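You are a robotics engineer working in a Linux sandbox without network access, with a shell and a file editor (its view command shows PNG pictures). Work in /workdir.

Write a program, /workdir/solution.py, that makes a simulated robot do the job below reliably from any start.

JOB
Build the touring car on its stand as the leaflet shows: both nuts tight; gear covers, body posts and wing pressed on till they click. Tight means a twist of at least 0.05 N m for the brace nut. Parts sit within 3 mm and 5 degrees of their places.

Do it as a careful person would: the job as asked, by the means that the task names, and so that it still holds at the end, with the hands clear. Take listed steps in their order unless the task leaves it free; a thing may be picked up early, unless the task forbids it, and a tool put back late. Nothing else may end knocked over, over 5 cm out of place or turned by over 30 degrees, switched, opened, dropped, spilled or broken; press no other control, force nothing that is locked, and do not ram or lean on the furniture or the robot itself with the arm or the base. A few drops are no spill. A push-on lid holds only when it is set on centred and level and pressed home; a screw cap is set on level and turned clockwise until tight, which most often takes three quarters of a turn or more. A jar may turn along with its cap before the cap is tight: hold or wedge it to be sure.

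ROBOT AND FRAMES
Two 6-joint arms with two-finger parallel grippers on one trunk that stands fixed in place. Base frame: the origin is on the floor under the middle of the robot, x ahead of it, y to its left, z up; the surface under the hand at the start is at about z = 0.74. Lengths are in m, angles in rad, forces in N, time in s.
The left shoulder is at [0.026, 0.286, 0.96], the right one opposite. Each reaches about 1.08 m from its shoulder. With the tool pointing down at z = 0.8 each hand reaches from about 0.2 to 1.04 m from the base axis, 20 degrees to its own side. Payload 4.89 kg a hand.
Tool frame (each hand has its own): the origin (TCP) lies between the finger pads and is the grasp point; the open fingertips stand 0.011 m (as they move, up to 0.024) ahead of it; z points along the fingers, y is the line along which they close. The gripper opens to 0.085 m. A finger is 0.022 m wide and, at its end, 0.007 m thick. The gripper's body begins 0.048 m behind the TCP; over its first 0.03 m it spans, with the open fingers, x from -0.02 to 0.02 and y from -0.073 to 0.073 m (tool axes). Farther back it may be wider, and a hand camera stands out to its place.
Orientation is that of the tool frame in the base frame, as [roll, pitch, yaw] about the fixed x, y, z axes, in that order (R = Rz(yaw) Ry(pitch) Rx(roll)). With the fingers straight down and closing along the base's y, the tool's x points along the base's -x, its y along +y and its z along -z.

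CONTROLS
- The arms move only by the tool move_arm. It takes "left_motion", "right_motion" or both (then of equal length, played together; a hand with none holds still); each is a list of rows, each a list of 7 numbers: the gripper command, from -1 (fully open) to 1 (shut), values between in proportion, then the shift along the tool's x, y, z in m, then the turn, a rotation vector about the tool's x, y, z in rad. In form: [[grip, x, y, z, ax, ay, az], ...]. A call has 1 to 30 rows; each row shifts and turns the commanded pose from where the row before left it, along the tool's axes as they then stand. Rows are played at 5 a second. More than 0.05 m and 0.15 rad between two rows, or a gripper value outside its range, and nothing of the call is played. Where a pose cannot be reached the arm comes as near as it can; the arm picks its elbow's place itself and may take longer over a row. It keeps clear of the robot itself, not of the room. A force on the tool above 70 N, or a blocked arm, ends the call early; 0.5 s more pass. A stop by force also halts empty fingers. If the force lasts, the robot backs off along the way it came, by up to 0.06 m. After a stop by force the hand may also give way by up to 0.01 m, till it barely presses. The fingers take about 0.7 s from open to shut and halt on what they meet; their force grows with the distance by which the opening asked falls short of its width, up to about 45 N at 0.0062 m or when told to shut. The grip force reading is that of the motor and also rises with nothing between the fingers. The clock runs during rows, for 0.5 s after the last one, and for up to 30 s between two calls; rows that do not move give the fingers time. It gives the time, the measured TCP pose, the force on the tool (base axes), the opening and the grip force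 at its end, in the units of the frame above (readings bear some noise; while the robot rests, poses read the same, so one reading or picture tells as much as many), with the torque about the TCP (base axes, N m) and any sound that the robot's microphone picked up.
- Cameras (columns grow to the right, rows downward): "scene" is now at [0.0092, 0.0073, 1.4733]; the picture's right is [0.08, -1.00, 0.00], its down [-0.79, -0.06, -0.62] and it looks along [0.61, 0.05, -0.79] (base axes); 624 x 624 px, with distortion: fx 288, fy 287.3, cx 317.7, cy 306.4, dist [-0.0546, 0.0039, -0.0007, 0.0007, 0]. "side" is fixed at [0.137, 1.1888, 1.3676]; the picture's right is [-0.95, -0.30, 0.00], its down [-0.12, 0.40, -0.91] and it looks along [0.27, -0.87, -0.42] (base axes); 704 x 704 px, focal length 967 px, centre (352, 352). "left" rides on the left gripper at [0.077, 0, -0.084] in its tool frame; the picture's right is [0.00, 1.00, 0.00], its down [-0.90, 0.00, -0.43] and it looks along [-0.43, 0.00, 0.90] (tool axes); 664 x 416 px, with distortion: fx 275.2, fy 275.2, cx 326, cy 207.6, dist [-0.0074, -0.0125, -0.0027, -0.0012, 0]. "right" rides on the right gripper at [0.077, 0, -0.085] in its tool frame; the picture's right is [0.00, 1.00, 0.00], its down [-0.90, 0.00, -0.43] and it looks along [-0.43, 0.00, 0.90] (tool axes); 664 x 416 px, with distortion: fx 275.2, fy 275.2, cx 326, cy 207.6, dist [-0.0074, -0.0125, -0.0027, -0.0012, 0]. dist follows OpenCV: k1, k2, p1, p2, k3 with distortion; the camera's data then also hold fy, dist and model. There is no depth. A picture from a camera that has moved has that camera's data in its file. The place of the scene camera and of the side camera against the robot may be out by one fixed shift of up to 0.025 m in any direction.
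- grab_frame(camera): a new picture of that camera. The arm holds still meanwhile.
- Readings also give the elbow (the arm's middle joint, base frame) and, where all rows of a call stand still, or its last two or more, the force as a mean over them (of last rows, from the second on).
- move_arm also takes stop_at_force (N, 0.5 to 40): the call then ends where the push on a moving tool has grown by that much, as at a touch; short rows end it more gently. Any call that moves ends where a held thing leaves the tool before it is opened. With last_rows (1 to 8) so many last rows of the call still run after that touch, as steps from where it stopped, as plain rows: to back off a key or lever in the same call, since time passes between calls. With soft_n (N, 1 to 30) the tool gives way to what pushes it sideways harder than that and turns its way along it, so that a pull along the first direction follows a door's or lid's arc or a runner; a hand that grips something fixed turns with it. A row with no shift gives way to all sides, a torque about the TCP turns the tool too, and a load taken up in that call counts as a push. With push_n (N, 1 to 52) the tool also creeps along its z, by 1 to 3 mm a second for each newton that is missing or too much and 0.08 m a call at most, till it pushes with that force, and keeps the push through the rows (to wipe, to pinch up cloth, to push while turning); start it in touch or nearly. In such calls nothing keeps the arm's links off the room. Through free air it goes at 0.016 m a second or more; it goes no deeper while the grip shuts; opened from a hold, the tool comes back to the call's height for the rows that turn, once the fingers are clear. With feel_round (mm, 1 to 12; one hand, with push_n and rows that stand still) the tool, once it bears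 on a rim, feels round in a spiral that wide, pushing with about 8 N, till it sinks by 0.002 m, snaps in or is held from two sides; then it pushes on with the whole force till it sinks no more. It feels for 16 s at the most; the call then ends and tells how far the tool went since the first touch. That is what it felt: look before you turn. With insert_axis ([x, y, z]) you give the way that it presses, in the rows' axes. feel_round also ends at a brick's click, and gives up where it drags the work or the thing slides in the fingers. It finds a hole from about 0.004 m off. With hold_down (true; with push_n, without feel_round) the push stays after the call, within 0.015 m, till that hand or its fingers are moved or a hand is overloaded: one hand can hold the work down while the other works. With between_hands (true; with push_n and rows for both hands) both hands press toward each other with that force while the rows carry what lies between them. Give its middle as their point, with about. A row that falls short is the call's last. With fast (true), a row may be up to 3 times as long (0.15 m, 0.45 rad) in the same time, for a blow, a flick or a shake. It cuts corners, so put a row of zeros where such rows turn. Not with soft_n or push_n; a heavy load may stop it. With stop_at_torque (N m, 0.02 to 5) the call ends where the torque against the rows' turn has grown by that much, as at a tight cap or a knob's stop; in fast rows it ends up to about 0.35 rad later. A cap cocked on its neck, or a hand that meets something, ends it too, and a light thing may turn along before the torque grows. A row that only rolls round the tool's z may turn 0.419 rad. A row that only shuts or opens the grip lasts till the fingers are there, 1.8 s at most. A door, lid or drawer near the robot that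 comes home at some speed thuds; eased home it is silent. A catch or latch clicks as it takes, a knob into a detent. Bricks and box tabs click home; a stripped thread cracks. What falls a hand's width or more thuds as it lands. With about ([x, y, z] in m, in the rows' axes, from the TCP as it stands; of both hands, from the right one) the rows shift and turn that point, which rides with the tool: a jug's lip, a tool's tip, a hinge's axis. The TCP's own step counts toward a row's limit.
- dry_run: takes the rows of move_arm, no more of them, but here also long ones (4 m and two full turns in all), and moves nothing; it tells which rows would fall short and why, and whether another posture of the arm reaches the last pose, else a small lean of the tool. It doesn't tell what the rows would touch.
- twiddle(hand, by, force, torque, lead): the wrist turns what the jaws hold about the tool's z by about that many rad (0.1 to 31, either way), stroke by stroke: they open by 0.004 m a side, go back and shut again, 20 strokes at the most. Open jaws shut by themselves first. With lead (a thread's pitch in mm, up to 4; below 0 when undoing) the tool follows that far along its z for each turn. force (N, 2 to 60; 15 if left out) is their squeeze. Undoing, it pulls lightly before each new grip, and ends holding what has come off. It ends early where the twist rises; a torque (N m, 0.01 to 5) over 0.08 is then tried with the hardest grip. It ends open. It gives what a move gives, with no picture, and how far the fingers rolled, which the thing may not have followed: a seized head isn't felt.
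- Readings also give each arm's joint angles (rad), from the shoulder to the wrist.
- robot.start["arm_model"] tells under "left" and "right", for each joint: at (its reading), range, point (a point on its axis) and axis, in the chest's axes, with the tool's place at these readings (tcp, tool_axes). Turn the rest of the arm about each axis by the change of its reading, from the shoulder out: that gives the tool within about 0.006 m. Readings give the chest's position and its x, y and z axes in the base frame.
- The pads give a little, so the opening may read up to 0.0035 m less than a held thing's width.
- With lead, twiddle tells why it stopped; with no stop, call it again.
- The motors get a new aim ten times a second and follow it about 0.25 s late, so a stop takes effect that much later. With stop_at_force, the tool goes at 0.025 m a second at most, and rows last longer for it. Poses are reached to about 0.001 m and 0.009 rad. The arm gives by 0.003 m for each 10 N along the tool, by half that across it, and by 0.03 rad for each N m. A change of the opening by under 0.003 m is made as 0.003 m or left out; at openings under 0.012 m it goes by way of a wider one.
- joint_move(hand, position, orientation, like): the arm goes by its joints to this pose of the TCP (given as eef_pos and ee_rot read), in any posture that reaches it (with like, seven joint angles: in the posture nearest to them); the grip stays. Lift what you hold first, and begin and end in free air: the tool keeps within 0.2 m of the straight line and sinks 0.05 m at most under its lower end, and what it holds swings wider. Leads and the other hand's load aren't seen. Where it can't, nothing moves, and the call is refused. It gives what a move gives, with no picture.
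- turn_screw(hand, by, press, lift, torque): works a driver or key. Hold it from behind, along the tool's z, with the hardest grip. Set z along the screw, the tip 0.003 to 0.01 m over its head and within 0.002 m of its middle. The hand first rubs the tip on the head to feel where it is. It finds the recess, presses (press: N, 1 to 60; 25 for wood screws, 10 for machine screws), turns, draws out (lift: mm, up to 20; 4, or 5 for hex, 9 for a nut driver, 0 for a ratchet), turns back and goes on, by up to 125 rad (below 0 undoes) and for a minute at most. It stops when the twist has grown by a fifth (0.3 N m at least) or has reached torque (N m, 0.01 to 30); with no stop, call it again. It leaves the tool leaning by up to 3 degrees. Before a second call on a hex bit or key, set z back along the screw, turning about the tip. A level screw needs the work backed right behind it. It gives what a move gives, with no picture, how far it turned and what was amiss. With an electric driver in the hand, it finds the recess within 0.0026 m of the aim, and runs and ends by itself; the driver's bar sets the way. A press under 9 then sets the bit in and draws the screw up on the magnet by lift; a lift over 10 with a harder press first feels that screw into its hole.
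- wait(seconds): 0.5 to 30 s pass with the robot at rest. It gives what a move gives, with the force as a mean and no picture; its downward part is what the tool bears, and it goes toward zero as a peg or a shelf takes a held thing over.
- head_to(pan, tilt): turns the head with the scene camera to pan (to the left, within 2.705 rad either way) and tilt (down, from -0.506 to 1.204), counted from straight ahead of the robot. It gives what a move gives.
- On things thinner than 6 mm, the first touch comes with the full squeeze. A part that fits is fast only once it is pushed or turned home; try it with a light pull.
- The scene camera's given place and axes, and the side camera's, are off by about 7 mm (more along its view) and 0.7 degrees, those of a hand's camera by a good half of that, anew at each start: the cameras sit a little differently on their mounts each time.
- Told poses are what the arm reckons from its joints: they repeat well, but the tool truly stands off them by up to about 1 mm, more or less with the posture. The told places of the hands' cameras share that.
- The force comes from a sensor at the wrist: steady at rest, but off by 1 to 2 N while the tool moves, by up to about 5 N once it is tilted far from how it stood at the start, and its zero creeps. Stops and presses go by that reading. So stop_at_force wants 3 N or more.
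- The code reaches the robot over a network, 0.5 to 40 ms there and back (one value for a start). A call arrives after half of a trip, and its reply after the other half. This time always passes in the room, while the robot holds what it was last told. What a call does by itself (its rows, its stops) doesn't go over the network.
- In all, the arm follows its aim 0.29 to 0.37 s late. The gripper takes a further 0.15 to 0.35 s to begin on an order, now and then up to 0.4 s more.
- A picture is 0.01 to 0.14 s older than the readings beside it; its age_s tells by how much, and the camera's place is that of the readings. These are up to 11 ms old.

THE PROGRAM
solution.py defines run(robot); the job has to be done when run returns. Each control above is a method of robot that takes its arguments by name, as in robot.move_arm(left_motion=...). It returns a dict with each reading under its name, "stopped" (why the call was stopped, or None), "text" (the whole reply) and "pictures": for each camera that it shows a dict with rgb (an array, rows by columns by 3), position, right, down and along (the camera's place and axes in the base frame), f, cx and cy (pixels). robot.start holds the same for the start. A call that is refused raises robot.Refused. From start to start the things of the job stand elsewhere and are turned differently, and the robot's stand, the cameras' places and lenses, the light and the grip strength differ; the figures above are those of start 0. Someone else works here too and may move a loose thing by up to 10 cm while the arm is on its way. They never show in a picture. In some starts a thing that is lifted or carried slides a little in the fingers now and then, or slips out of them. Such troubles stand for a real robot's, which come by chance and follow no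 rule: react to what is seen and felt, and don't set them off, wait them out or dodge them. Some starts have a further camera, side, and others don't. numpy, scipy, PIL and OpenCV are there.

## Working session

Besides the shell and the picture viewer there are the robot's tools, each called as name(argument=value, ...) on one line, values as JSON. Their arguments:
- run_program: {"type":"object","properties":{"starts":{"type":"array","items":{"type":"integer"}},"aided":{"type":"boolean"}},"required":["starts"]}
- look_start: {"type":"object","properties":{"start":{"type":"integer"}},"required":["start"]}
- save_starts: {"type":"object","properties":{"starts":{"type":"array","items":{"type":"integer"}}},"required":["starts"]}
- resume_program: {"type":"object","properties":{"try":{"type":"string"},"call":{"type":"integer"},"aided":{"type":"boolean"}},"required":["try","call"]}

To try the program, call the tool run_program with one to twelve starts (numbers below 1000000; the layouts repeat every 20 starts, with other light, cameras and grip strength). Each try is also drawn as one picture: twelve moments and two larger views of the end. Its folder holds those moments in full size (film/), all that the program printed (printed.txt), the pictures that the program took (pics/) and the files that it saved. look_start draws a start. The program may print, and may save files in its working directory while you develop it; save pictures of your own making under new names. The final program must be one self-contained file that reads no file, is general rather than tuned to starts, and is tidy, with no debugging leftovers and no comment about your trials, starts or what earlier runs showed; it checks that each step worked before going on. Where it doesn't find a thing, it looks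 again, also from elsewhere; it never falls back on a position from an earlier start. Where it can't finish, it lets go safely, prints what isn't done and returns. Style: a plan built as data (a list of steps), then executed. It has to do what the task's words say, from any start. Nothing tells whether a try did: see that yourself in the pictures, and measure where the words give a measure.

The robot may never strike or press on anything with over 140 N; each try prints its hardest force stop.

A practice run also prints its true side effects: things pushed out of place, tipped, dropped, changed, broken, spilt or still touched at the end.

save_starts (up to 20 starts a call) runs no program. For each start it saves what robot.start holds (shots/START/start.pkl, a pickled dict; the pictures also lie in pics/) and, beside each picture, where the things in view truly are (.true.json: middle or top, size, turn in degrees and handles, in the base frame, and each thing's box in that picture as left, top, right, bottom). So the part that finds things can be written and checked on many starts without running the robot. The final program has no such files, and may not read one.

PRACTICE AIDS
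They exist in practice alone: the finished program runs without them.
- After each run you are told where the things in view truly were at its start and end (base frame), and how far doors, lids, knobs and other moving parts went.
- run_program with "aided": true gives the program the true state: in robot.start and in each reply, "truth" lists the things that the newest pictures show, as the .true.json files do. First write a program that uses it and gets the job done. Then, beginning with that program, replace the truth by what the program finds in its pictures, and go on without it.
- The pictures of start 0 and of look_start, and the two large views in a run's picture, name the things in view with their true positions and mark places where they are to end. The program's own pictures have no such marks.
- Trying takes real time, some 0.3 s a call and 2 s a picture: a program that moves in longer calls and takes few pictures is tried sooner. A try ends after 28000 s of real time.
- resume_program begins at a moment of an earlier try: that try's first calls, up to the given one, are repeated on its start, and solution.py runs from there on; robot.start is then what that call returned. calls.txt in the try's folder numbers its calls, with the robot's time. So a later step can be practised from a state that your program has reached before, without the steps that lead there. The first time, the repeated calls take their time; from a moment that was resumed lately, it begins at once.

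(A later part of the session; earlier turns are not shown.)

View /workdir/tmp/a.png

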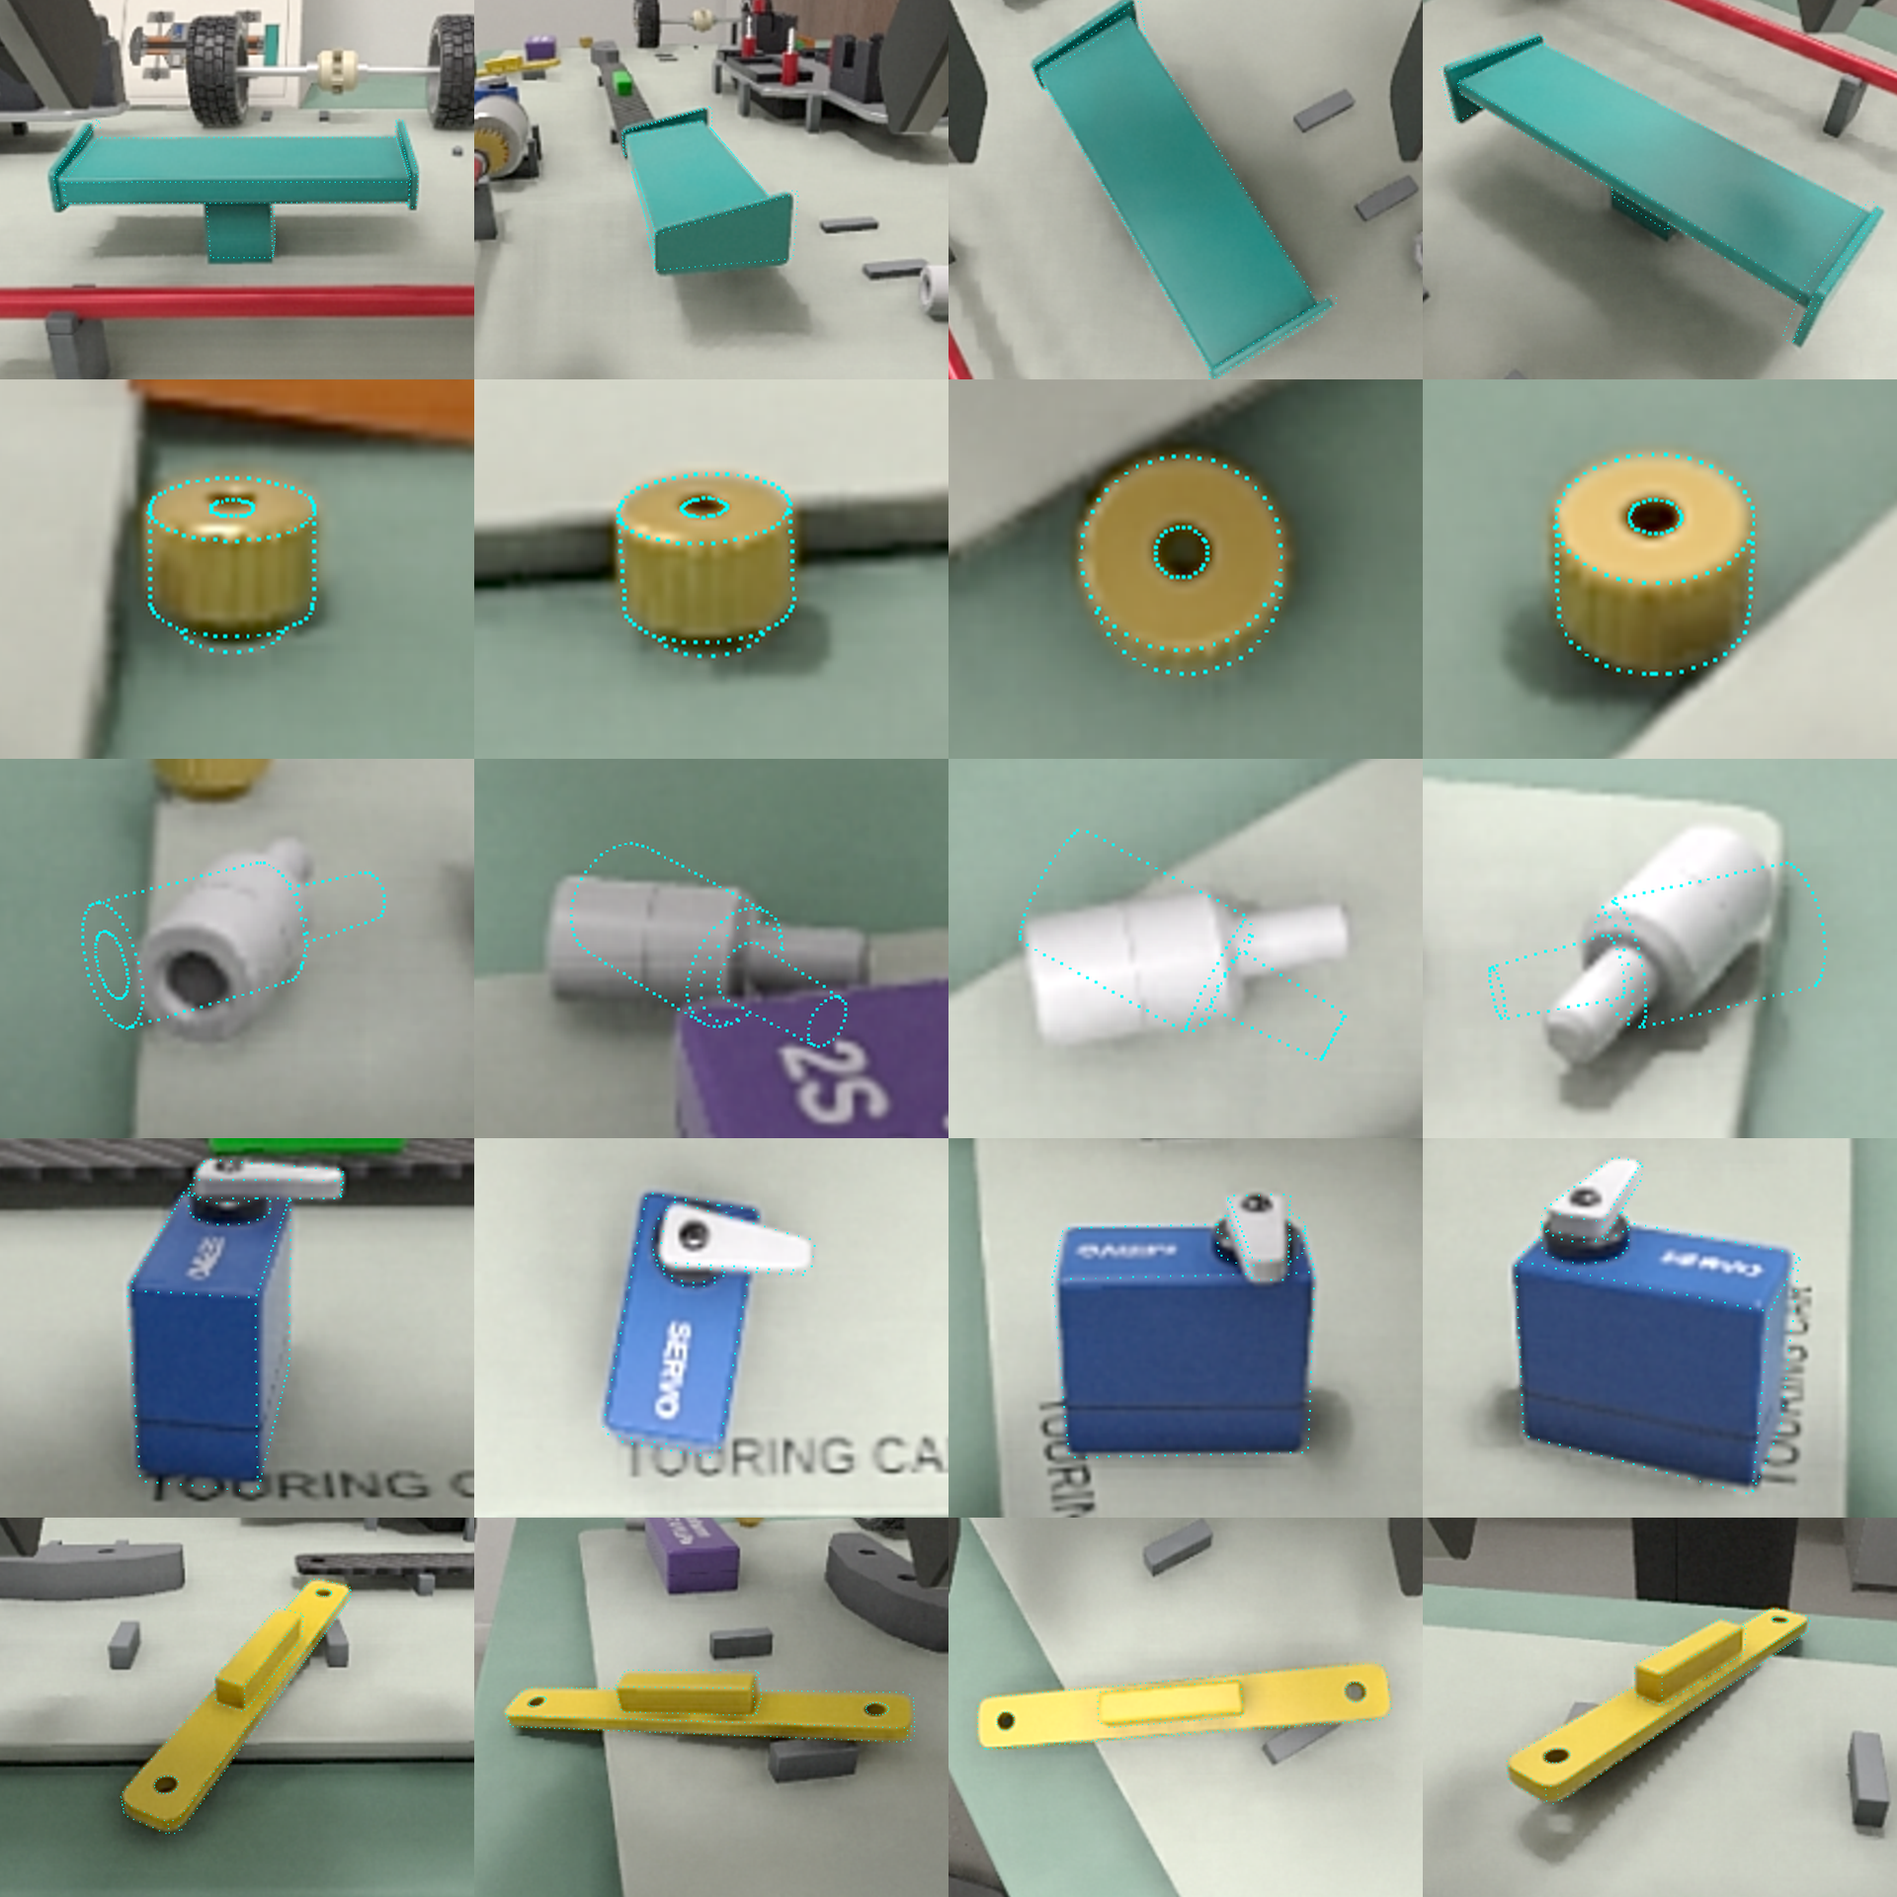

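```bash
cd /workdir; ls; ls src tools tmp runs; wc -l src/*.py tools/*.py; cat src/a_geom.py
```

```text
pics
runs
shots
solution.py
src
start0
tmp
tools
runs:
002_start1
003_start0
004_start16
005_start16

src:
a_geom.py
e1.py
e2.py
e3.py
explib.py
t_chassis.py
t_parts.py
t_view.py
view.py

tmp:
a.png
b.png
f1.py
f2.py
left_a.png
obs.pkl

tools:
ba.py
dev.py
montage.py
ortho.py
show.py
  189 src/a_geom.py
   16 src/e1.py
   39 src/e2.py
   35 src/e3.py
   54 src/explib.py
   21 src/t_chassis.py
   18 src/t_parts.py
   77 src/t_view.py
   14 src/view.py
   50 tools/ba.py
   53 tools/dev.py
   12 tools/montage.py
   46 tools/ortho.py
   20 tools/show.py
  644 total
import itertools
import math
from dataclasses import dataclass, field

import cv2
import numpy as np
from scipy.optimize import least_squares
from scipy.spatial import ConvexHull
from scipy.spatial.transform import Rotation

# ---------------------------------------------------------------------------
# Poses are 4 x 4 matrices; lengths are in mm, angles in rad.
# ---------------------------------------------------------------------------

X, Y, Z = np.eye(3)
DEG = math.pi / 180


def unit(v):
    return v / np.linalg.norm(v, axis=-1, keepdims=True)


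def turn(axis, angle):
    return Rotation.from_rotvec(np.asarray(axis, float) * angle).as_matrix()


def rotvec(rot):
    return Rotation.from_matrix(rot[:3, :3]).as_rotvec()


def pose_of(at=(0, 0, 0), rot=None):
    pose = np.eye(4)
    pose[:3, 3] = at
    if rot is not None:
        pose[:3, :3] = rot
    return pose


def inverse(pose):
    return pose_of(-pose[:3, :3].T @ pose[:3, 3], pose[:3, :3].T)


def moved(pose, points):
    return np.asarray(points, float) @ pose[:3, :3].T + pose[:3, 3]


def shifted(pose, by):
    return pose_of(pose[:3, 3] + by, pose[:3, :3])


def nudged(pose, step):
    """The pose after a shift step[:3] and a turn step[3:], both in its own axes."""
    return pose @ pose_of(step[:3], turn(step[3:], 1.0))


def offset(start, end):
    """The step that nudges start onto end."""
    between = inverse(start) @ end
    return np.r_[between[:3, 3], rotvec(between)]


def heading(pose):
    return math.atan2(pose[1, 0], pose[0, 0])


def angle_between(a, b):
    return math.atan2(np.linalg.norm(np.cross(a, b)), np.dot(a, b))


def swing(a, b):
    """The least rotation that takes direction a to direction b."""
    axis = np.cross(a, b)
    if np.linalg.norm(axis) < 1e-9:
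        axis = np.cross(a, X if abs(a[0]) < 0.9 else Y)
    return turn(unit(axis), angle_between(a, b))


# ---------------------------------------------------------------------------
# Shapes: unions of convex solids
# ---------------------------------------------------------------------------

@dataclass
class Solid:
    corners: np.ndarray
    colour: str
    traced: bool = True  # its edges show well in pictures


def box(xs, ys, zs, colour, traced=True):
    return Solid(np.array(list(itertools.product(xs, ys, zs)), float), colour, traced)


def prism(outline, axis, span, colour, traced=True):
    """A convex outline drawn out along axis 0, 1 or 2."""
    return Solid(np.array([np.insert(np.array(p, float), axis, s) for p in outline for s in span]), colour, traced)


def rod(axis, centre, profile, colour, traced=True):
    """A turned solid; profile lists (place along the axis, diameter)."""
    angles = np.arange(24) * 15 * DEG
    ring = np.c_[np.cos(angles), np.sin(angles)] * 0.503
    return Solid(np.vstack([np.insert(ring * d + centre, axis, s, axis=1) for s, d in profile]), colour, traced)


def mirrored(solids, axis):
    flip = 1 - 2 * np.eye(3)[axis]
    return solids + [Solid(s.corners * flip, s.colour, s.traced) for s in solids]


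def faces_and_edges(corners):
    """The face planes of a convex solid and its edges (two ends, two faces)."""
    hull = ConvexHull(corners)
    same = np.abs(hull.equations[:, None] - hull.equations[None]).max(axis=2) < 1e-6
    first, face = np.unique(same.argmax(axis=1), return_inverse=True)
    edges = [(*corners[np.delete(hull.simplices[i], k)], face[i], face[j])
             for i, around in enumerate(hull.neighbors) for k, j in enumerate(around) if face[i] < face[j]]
    return hull.equations[first], edges


class Shape:
    """Convex solids with sample points along their edges; marks are rings drawn on a face."""

    def __init__(self, solids, marks=(), spacing=1.5):
        self.solids = solids
        self.corners = np.vstack([s.corners for s in solids])
        self.low, self.high = self.corners.min(axis=0), self.corners.max(axis=0)
        self.middle = (self.low + self.high) / 2
        self.radius = np.linalg.norm(self.corners - self.middle, axis=1).max()
        planes, samples, self.first_plane = [], [], []
        for k, solid in enumerate(solids):
            faces, edges = faces_and_edges(solid.corners)
            self.first_plane.append(len(planes))
            for a, b, i, j in edges if solid.traced else ():
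                length = np.linalg.norm(b - a)
                count = max(1, round(length / spacing))
                samples += [np.r_[a + (b - a) * (n + 0.5) / count, (b - a) / length, faces[i, :3], faces[j, :3],
                                  k, len(planes) + i, len(planes) + j] for n in range(count)]
            planes += list(faces)
        self.planes = np.array(planes)
        samples = np.array(samples).reshape(-1, 15)
        samples = samples[~self._seams(samples)]
        for centre, normal, diameter in marks:
            frame = swing(Z, np.array(normal, float))
            rim = [np.r_[centre + frame @ [math.cos(a), math.sin(a), 0] * diameter / 2,
                         frame @ [-math.sin(a), math.cos(a), 0], normal, np.zeros(3), -1, -1, -1]
                   for a in np.arange(0, 2 * math.pi, spacing / diameter)]
            samples = np.vstack([samples, rim])
        self.points, self.tangents, self.normals_a, self.normals_b = np.split(samples[:, :12], 4, axis=1)
        self.owner = samples[:, 12].astype(int)
        self.plane_ids = samples[:, 13:].astype(int)
        self.rounded = np.einsum('ij,ij->i', self.normals_a, self.normals_b) > math.cos(24 * DEG)

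    def _seams(self, samples):
        """Which samples lie where one face runs on flush into another of the same colour."""
        points, tangents, first, second = np.split(samples[:, :12], 4, axis=1)
        colours = np.array([s.colour for s in self.solids])
        alike = colours[samples[:, 12].astype(int)][:, None] == colours[None]
        seam = self.distances(points).min(axis=1, initial=1) < -0.05
        for normal, other in ((first, second), (second, first)):
            onward = np.cross(tangents, normal)
            onward *= np.sign(np.einsum('ij,ij->i', onward, other))[:, None]
            under = (self.distances(points + 0.2 * onward - 0.03 * normal) < 0) & alike
            over = self.distances(points + 0.2 * onward + 0.03 * normal) < 0
            seam |= under.any(axis=1) & ~over.any(axis=1)
        return seam

    def distances(self, points):
        """A lower bound of the signed distance from each point to each solid."""
        return np.maximum.reduceat(points @ self.planes[:, :3].T + self.planes[:, 3], self.first_plane, axis=1)

    def hides(self, eye, points, slack=0.4):
        """Which points lie behind a solid as seen from the eye."""
        rays = (points - eye).astype(np.float32)
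        height = (self.planes[:, :3] @ eye + self.planes[:, 3] + 0.02).astype(np.float32)
        slope = rays @ self.planes[:, :3].T.astype(np.float32)
        crossing = -height / np.where(slope == 0, np.float32(1e-9), slope)
        enter = np.maximum.reduceat(np.where(slope < 0, crossing, -1), self.first_plane, axis=1)
        leave = np.minimum.reduceat(np.where(slope >= 0, crossing, 9), self.first_plane, axis=1)
        end = 1 - slack / np.linalg.norm(rays, axis=1, keepdims=True)
        return ((enter < leave) & (enter < end) & (leave > 0)).any(axis=1)

    def edges_seen(self, eye):
        """The indices of the samples that make an edge in a picture taken from the eye."""
        rays = unit(self.points - eye)
        a = np.einsum('ij,ij->i', rays, self.normals_a) < 0
        b = np.einsum('ij,ij->i', rays, self.normals_b) < 0
        lengthwise = np.abs(np.einsum('ij,ij->i', rays, self.tangents)) > 0.95
        index = np.flatnonzero(np.where(self.rounded, a != b, a | b) & ~lengthwise)
        return index[~self.hides(eye, self.points[index])]
```

```bash
cd /workdir; cat src/t_view.py src/t_chassis.py src/t_parts.py src/explib.py src/view.py
```

```text
class View:
    def __init__(self, picture, pose=None):
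        self.rgb = np.asarray(picture['rgb'])
        self.image = self.rgb.astype(np.float32)
        self.focal = np.array([picture['f'], picture.get('fy', picture['f'])])
        self.centre = np.array([picture['cx'], picture['cy']])
        self.dist = np.array(picture.get('dist', np.zeros(5)), float)
        u, _, vt = np.linalg.svd(np.array([picture['right'], picture['down'], picture['along']]).T)
        self.told = pose_of(np.array(picture['position']) * 1000, u @ vt)
        self.pose = self.told
        self.open = np.ones(self.rgb.shape[:2], bool)

    def project(self, points):
        """Pixels of points given in the camera's frame; far outside the picture for those it can't see."""
        flat = points[:, :2] / np.maximum(points[:, 2:], 1e-3)
        x, y = flat.T
        r2 = x * x + y * y
        k1, k2, p1, p2, _ = self.dist
        bent = flat * (1 + r2 * (k1 + k2 * r2))[:, None] + np.c_[2 * p1 * x * y + p2 * (r2 + 2 * x * x), p1 * (r2 + 2 * y * y) + 2 * p2 * x * y]
        return np.where((r2 < 2.8)[:, None], bent, flat.clip(-9, 9)) * self.focal + self.centre

    def shows(self, pixels, margin=3):
        height, width = self.open.shape
        inside = ((pixels >= margin) & (pixels < [width - 1 - margin, height - 1 - margin])).all(axis=1)
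        column, row = np.rint(pixels[inside]).astype(int).T
        inside[inside] = self.open[row, column]
        return inside


def find_edges(image, pixels, normals, reach):
    """For each pixel the signed way along its normal to the likeliest edge, and that edge's strength."""
    step = 0.5 if reach < 5 else 1.0
    ways = np.arange(-reach - 1 - step, reach + 1 + step + 0.01, step)
    spots = pixels[:, None] + ways[None, :, None] * normals[:, None]
    along = normals[:, None, ::-1] * [1, -1]
    profile = sum(cv2.remap(image, (spots + s * along).astype(np.float32), None, cv2.INTER_CUBIC, borderMode=cv2.BORDER_REPLICATE)
                  for s in (-1, 0, 1)).reshape(len(pixels), len(ways), -1) / 3
    slope = np.linalg.norm(profile[:, 2:] - profile[:, :-2], axis=2) / (2 * step)
    left, middle, right = slope[:, :-2], slope[:, 1:-1], slope[:, 2:]
    ways = ways[2:-2]
    merit = np.where((middle >= left) & (middle > right), middle * np.exp(-(ways / reach) ** 2), 0)
    rows, best = np.arange(len(pixels)), merit.argmax(axis=1)
    left, middle, right = left[rows, best], middle[rows, best], right[rows, best]
    fine = (0.5 * (right - left) / np.maximum(2 * middle - left - right, 1e-6)).clip(-0.5, 0.5)
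    return ways[best] + fine * step, np.where(merit[rows, best] > 0, middle, 0)


def edge_rows(shape, pose, view, reach, blockers=()):
    """Linear equations for a step of the pose that brings the shape's edges onto those of the picture."""
    local = inverse(view.pose) @ pose
    index = shape.edges_seen(inverse(local)[:3, 3])
    index = index[view.shows(view.project(moved(local, shape.points[index])))]
    for other, at in blockers:
        index = index[~other.hides(moved(inverse(at), view.pose[:3, 3]), moved(inverse(at) @ pose, shape.points[index]))]
    if not len(index):
        return np.zeros((0, 6)), np.zeros(0), np.zeros(0), index, np.zeros((0, 2)), np.zeros((0, 2))
    points = moved(local, shape.points[index])
    pixels = view.project(points)
    rates = np.stack([view.project(points + 0.01 * axis) - pixels for axis in local[:3, :3].T], axis=2) * 100
    normals = unit(np.einsum('ijk,ik->ij', rates, shape.tangents[index]))[:, ::-1] * [1, -1]
    pull = np.einsum('ij,ijk->ik', normals, rates)
    ways, strength = find_edges(view.image, pixels, normals, reach)
    return np.c_[pull, np.cross(shape.points[index], pull)], ways, strength, index, pixels, normals


def fit(shape, pose, views, reaches=(4, 3, 2, 1.5, 1.5), spread=(5, 5, 5, .1, .1, .1), blockers=()):
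    start, prior = pose, np.diag(1 / np.square(spread))
    for reach in reaches:
        found = [edge_rows(shape, pose, v, reach, blockers) for v in views]
        rows, ways, strength = (np.concatenate([f[k] for f in found]) for k in range(3))
        step = np.zeros(6)
        for scale in (0.8, 0.5, 0.35, 0.3):
            weight = strength ** 2 / (strength ** 2 + 100) / (1 + ((ways - rows @ step) / (scale * reach)) ** 2) ** 2
            info = rows.T @ (rows * weight[:, None])
            step = np.linalg.solve(info + prior, rows.T @ (weight * ways) + prior @ offset(pose, start))
        pose = nudged(pose, step)
    return pose, info, weight.mean() if len(weight) else 0
PLATE = 23.0
def tray(x, y, length, width, wall=2.4, height=6.0):
    a, b = length / 2, width / 2
    def side(s, c, h): return [(c + s * h, PLATE), (c + s * h, PLATE + height - 2), (c + s * (h + 1.8), PLATE + height), (c + s * (h + wall), PLATE + height), (c + s * (h + wall), PLATE)]
    return [prism(side(s, y, b), 0, (x - a - wall, x + a + wall), 'black') for s in (-1, 1)] + [prism(side(s, x, a), 1, (y - b, y + b), 'black') for s in (-1, 1)]
def chassis_solids():
    z = (20, PLATE)
    plate = [prism([(-71, -54), (71, -54), (88, -22), (88, 22), (71, 54), (-71, 54), (-88, 22), (-88, -22)], 2, z, 'plate'),
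             box((-130, -88), (-22, 22), z, 'plate'), box((88, 140), (-22, 22), z, 'plate'),
             prism([(-130, -22), (-130, 22), (-142, 30), (-160, 30), (-160, -30), (-142, -30)], 2, z, 'plate'),
             prism([(140, -22), (140, 22), (160, 10), (160, -10)], 2, z, 'plate')]
    gear = mirrored([box((77.2, 93.5), (12.5, 16.8), (PLATE, 52), 'black'), box((106.5, 122.8), (12.5, 16.8), (PLATE, 52), 'black'),
                     box((93.5, 106.5), (12.5, 16.8), (PLATE, 36.5), 'black'), box((77.2, 80.5), (4.5, 12.5), (PLATE, 52), 'black')], 1)
    gear += [box((77.2, 80.5), (-4.5, 4.5), (PLATE, 38), 'black'), box((119.5, 122.8), (-12.5, 12.5), (PLATE, 52), 'black'),
             rod(2, (131, 0), [(PLATE, 8.6), (62, 8.6)], 'red'), rod(2, (131, 0), [(62, 5.5), (75, 5.5)], 'steel')]
    studs = [s for x in (-33, 61) for s in (rod(2, (x, -35), [(PLATE, 8.8), (41, 8.8)], 'red'), rod(2, (x, -35), [(41, 4), (54, 4)], 'steel'))]
    cradle = [s for x in (16, 44) for s in (box((x - 2.8, x + 2.8), (9.5, 13), (PLATE, 45), 'red'), box((x - 2.8, x + 2.8), (41.5, 45), (PLATE, 45), 'red'), box((x - 2.8, x + 2.8), (13, 41.5), (PLATE, 28.5), 'red'))]
    cradle += [box((5, 8), (20.5, 34.5), (PLATE, 34), 'red'), box((52.5, 55.5), (20.5, 34.5), (PLATE, 34), 'red')]
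    ends = mirrored([rod(2, (-151, 16), [(PLATE, 5.6), (41, 5.6)], 'black')], 1) + [box((146.5, 157.5), (-9, 9), (PLATE, 51), 'black'), box((149.7, 154.3), (-5.7, 5.7), (51, 63), 'black')]
    trays = tray(14, -35, 73, 31) + tray(-56, -35, 21, 27) + tray(-55, 33, 16, 33) + tray(-16, 33, 31, 27)
    return plate + mirrored(gear, 0) + studs + cradle + ends + trays
def rounded(a, b, r):
    return [(sx * (a - dx), sy * (b - dy)) for sx in (-1, 1) for sy in (-1, 1) for dx, dy in ((0, r), (r, 0))]
SH = dict(
 battery=lambda: Shape([box((-36, 36), (-15, 15), (0, 19), 'purple')]),
 brace=lambda: Shape([prism(rounded(54, 7, 1.5), 2, (0, 4), 'yellow'), box((-18, 18), (-4, 4), (4, 12), 'yellow')], marks=[((s * 46, 0, z), n, 5) for s in (-1, 1) for z, n in ((4, Z), (0, -Z))]),
 receiver=lambda: Shape([box((-10, 10), (-13, 13), (0, 16), 'white')]),
 servo=lambda: Shape([box((-7.5, 7.5), (-16, 16), (0, 27), 'blue'), rod(2, (0, -10), [(27, 11), (30, 11)], 'black'), prism([(4, -14), (4, -6), (-15, -8), (-15, -12)], 2, (30, 32.5), 'white')]),
 esc=lambda: Shape([box((-15, 15), (-13, 13), (0, 8), 'black'), box((-15, 15), (-13, 13), (8, 20), 'green')]),
 motor=lambda: Shape([rod(0, (0, 0), [(-22, 28), (-15, 28)], 'black'), rod(0, (0, 0), [(-15, 28), (22, 28)], 'steel'), rod(0, (0, 0), [(22, 3), (26, 3)], 'steel'), rod(0, (0, 0), [(26, 17.5), (32, 17.5)], 'brass')]),
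 axle=lambda: Shape([rod(1, (0, 0), [(-3, 25.5), (3, 25.5)], 'cream')] + mirrored([rod(1, (0, 0), [(3, 22), (9.5, 22), (11, 19.5)], 'cream'), rod(1, (0, 0), [(11, 12), (17, 12)], 'steel'), rod(1, (0, 0), [(17, 6), (58, 6)], 'steel'), rod(1, (0, 0), [(58, 54), (61, 60), (79, 60), (82, 54)], 'black')], 1), marks=[((0, s * 58, 0), (0, -s, 0), 46) for s in (-1, 1)] + [((0, s * 82, 0), (0, s, 0), 46) for s in (-1, 1)]),
 shaft=lambda: Shape([rod(0, (0, 0), [(-76, 6), (56, 6)], 'red'), rod(0, (0, 0), [(56, 36.5), (62, 36.5)], 'white'), rod(0, (0, 0), [(62, 6), (76, 6)], 'red')] + mirrored([rod(0, (0, 0), [(76, 8), (81, 8)], 'steel'), rod(0, (0, 0), [(81, 10.5), (82, 10.5), (86, 6)], 'grey')], 0)),
 deck=lambda: Shape([prism(rounded(140, 11, 3), 2, (0, 3), 'black'), box((-20, 20), (-4.5, 4.5), (3, 13), 'green')], marks=[((s * 131, 0, z), n, 6.5) for s in (-1, 1) for z, n in ((3, Z), (0, -Z))], spacing=2),
 bumper=lambda: Shape([prism([(-16.2, 0)] + [(x, s * y) for s in (-1, 1) for x, y in ((-12.6, 27), (-3, 44), (0, 46), (8.5, 46), (11, 43.5))], 2, (0, 16), 'grey')], marks=[((0, s * 16, z), n, 7) for s in (-1, 1) for z, n in ((16, Z), (0, -Z))]),
 nut=lambda: Shape([rod(2, (0, 0), [(0, 10), (3, 10)], 'brass'), rod(2, (0, 0), [(3, 16), (13, 16)], 'brass')], marks=[((0, 0, 13), Z, 4.2), ((0, 0, 0), -Z, 4.2)], spacing=1),
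 cover=lambda: Shape([box((-26, 26), (-20, 20), (0, 12.5), 'orange')]),
 post=lambda: Shape([rod(2, (0, 0), [(0, 13), (19, 13), (20, 11)], 'white'), rod(2, (0, 0), [(20, 6.4), (32, 5.2)], 'white')], marks=[((0, 0, 0), -Z, 7)], spacing=1),
 wing=lambda: Shape([box((-6, 6), (-9, 9), (0, 18), 'teal'), prism([(-9, 18), (-9, 24), (21, 29), (21, 25)], 1, (-47, 47), 'teal')] + mirrored([prism([(-10, 17), (-10, 26), (24, 34), (24, 17)], 1, (47, 49), 'teal')], 1)),
)
import math, time, pickle, os, json
import numpy as np
import cv2
from scipy.spatial.transform import Rotation as Rot

DOWN = np.diag([-1.0, 1.0, -1.0])
def rz(a): return Rot.from_euler('z', a).as_matrix()
def ry(a): return Rot.from_euler('y', a).as_matrix()
def rx(a): return Rot.from_euler('x', a).as_matrix()
CAM_P = np.array([0.077, 0, -0.084])
CAM_R = np.array([[0, 1, 0], [-0.903, 0, -0.43], [-0.43, 0, 0.903]]).T

class Ex:
    def __init__(s, robot):
        s.r = robot; s.last = robot.start; s.grip = {'left': -1, 'right': -1}; s.n = 0; s.log = []
    def pose(s, h):
        return np.array(s.last[h + '_eef_pos']), Rot.from_euler('xyz', s.last[h + '_ee_rot']).as_matrix()
    def call(s, name, **k):
        t = time.time()
        r = getattr(s.r, name)(**k)
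        if 'left_eef_pos' in r: s.last = r
        s.dt = time.time() - t
        return r
    def rows(s, h, p, R, step=0.045, turn=0.14, grip=None):
        p0, R0 = s.pose(h)
        if R is None: R = R0
        rv = Rot.from_matrix(R0.T @ R).as_rotvec()
        n = max(1, int(math.ceil(max(np.linalg.norm(p - p0) / step, np.linalg.norm(rv) / turn))))
        out = []
        for i in range(n):
            Ri = R0 @ Rot.from_rotvec(rv * i / n).as_matrix()
            out.append([s.grip[h] if grip is None else grip, *(Ri.T @ (p - p0) / n), *(rv / n)])
        return [[float(v) for v in r] for r in out]
    def go(s, h, p, R=None, step=0.045, turn=0.14, **k):
        p = np.array(p, float)
        rows = s.rows(h, p, R, step, turn)
        for i in range(0, len(rows), 30):
            r = s.call('move_arm', **{h + '_motion': rows[i:i + 30]}, **k)
            if r['stopped']: print('stopped', r['stopped']); break
        return r
    def look_pose(s, target, along, dist, down_hint):
        along = np.array(along, float); along /= np.linalg.norm(along)
        d = np.array(down_hint, float); d -= along * (d @ along); d /= np.linalg.norm(d)
        C = np.array([np.cross(d, along), d, along]).T
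        U, _, Vt = np.linalg.svd(C @ CAM_R.T); R = U @ Vt
        return np.array(target) - along * dist - R @ CAM_P, R
    def snap(s, cam, tag=''):
        r = s.call('grab_frame', camera=cam)
        pic = r['pictures'][cam]
        rec = dict(tag=tag, cam=cam, pic=pic, read={k: v for k, v in s.last.items() if k not in ('pictures', 'arm_model')}, truth=r.get('truth'))
        s.log.append(rec)
        return pic
    def save(s, name='log.pkl'):
        pickle.dump(s.log, open(name, 'wb'))
def view(e, h, tgt, az, el, dist, tag, zmin=0.835):
    a, l = math.radians(az), math.radians(el)
    hor = np.array([math.cos(a), math.sin(a), 0])
    along = hor * math.sin(l) + np.array([0, 0, -math.cos(l)])
    dn = hor * math.cos(l) + np.array([0, 0, math.sin(l)])
    while True:
        p, R = e.look_pose(tgt, along, dist, dn)
        if (p + R[:, 2] * 0.012)[2] >= zmin and (p + R @ CAM_P)[2] > zmin + 0.015: break
        dist += 0.004
    r = e.go(h, p, R)
    err = np.linalg.norm(e.pose(h)[0] - p)
    if err > 0.004: print('short', tag, az, el, err)
    e.snap(h, f'{tag} az{az} el{el}')
```

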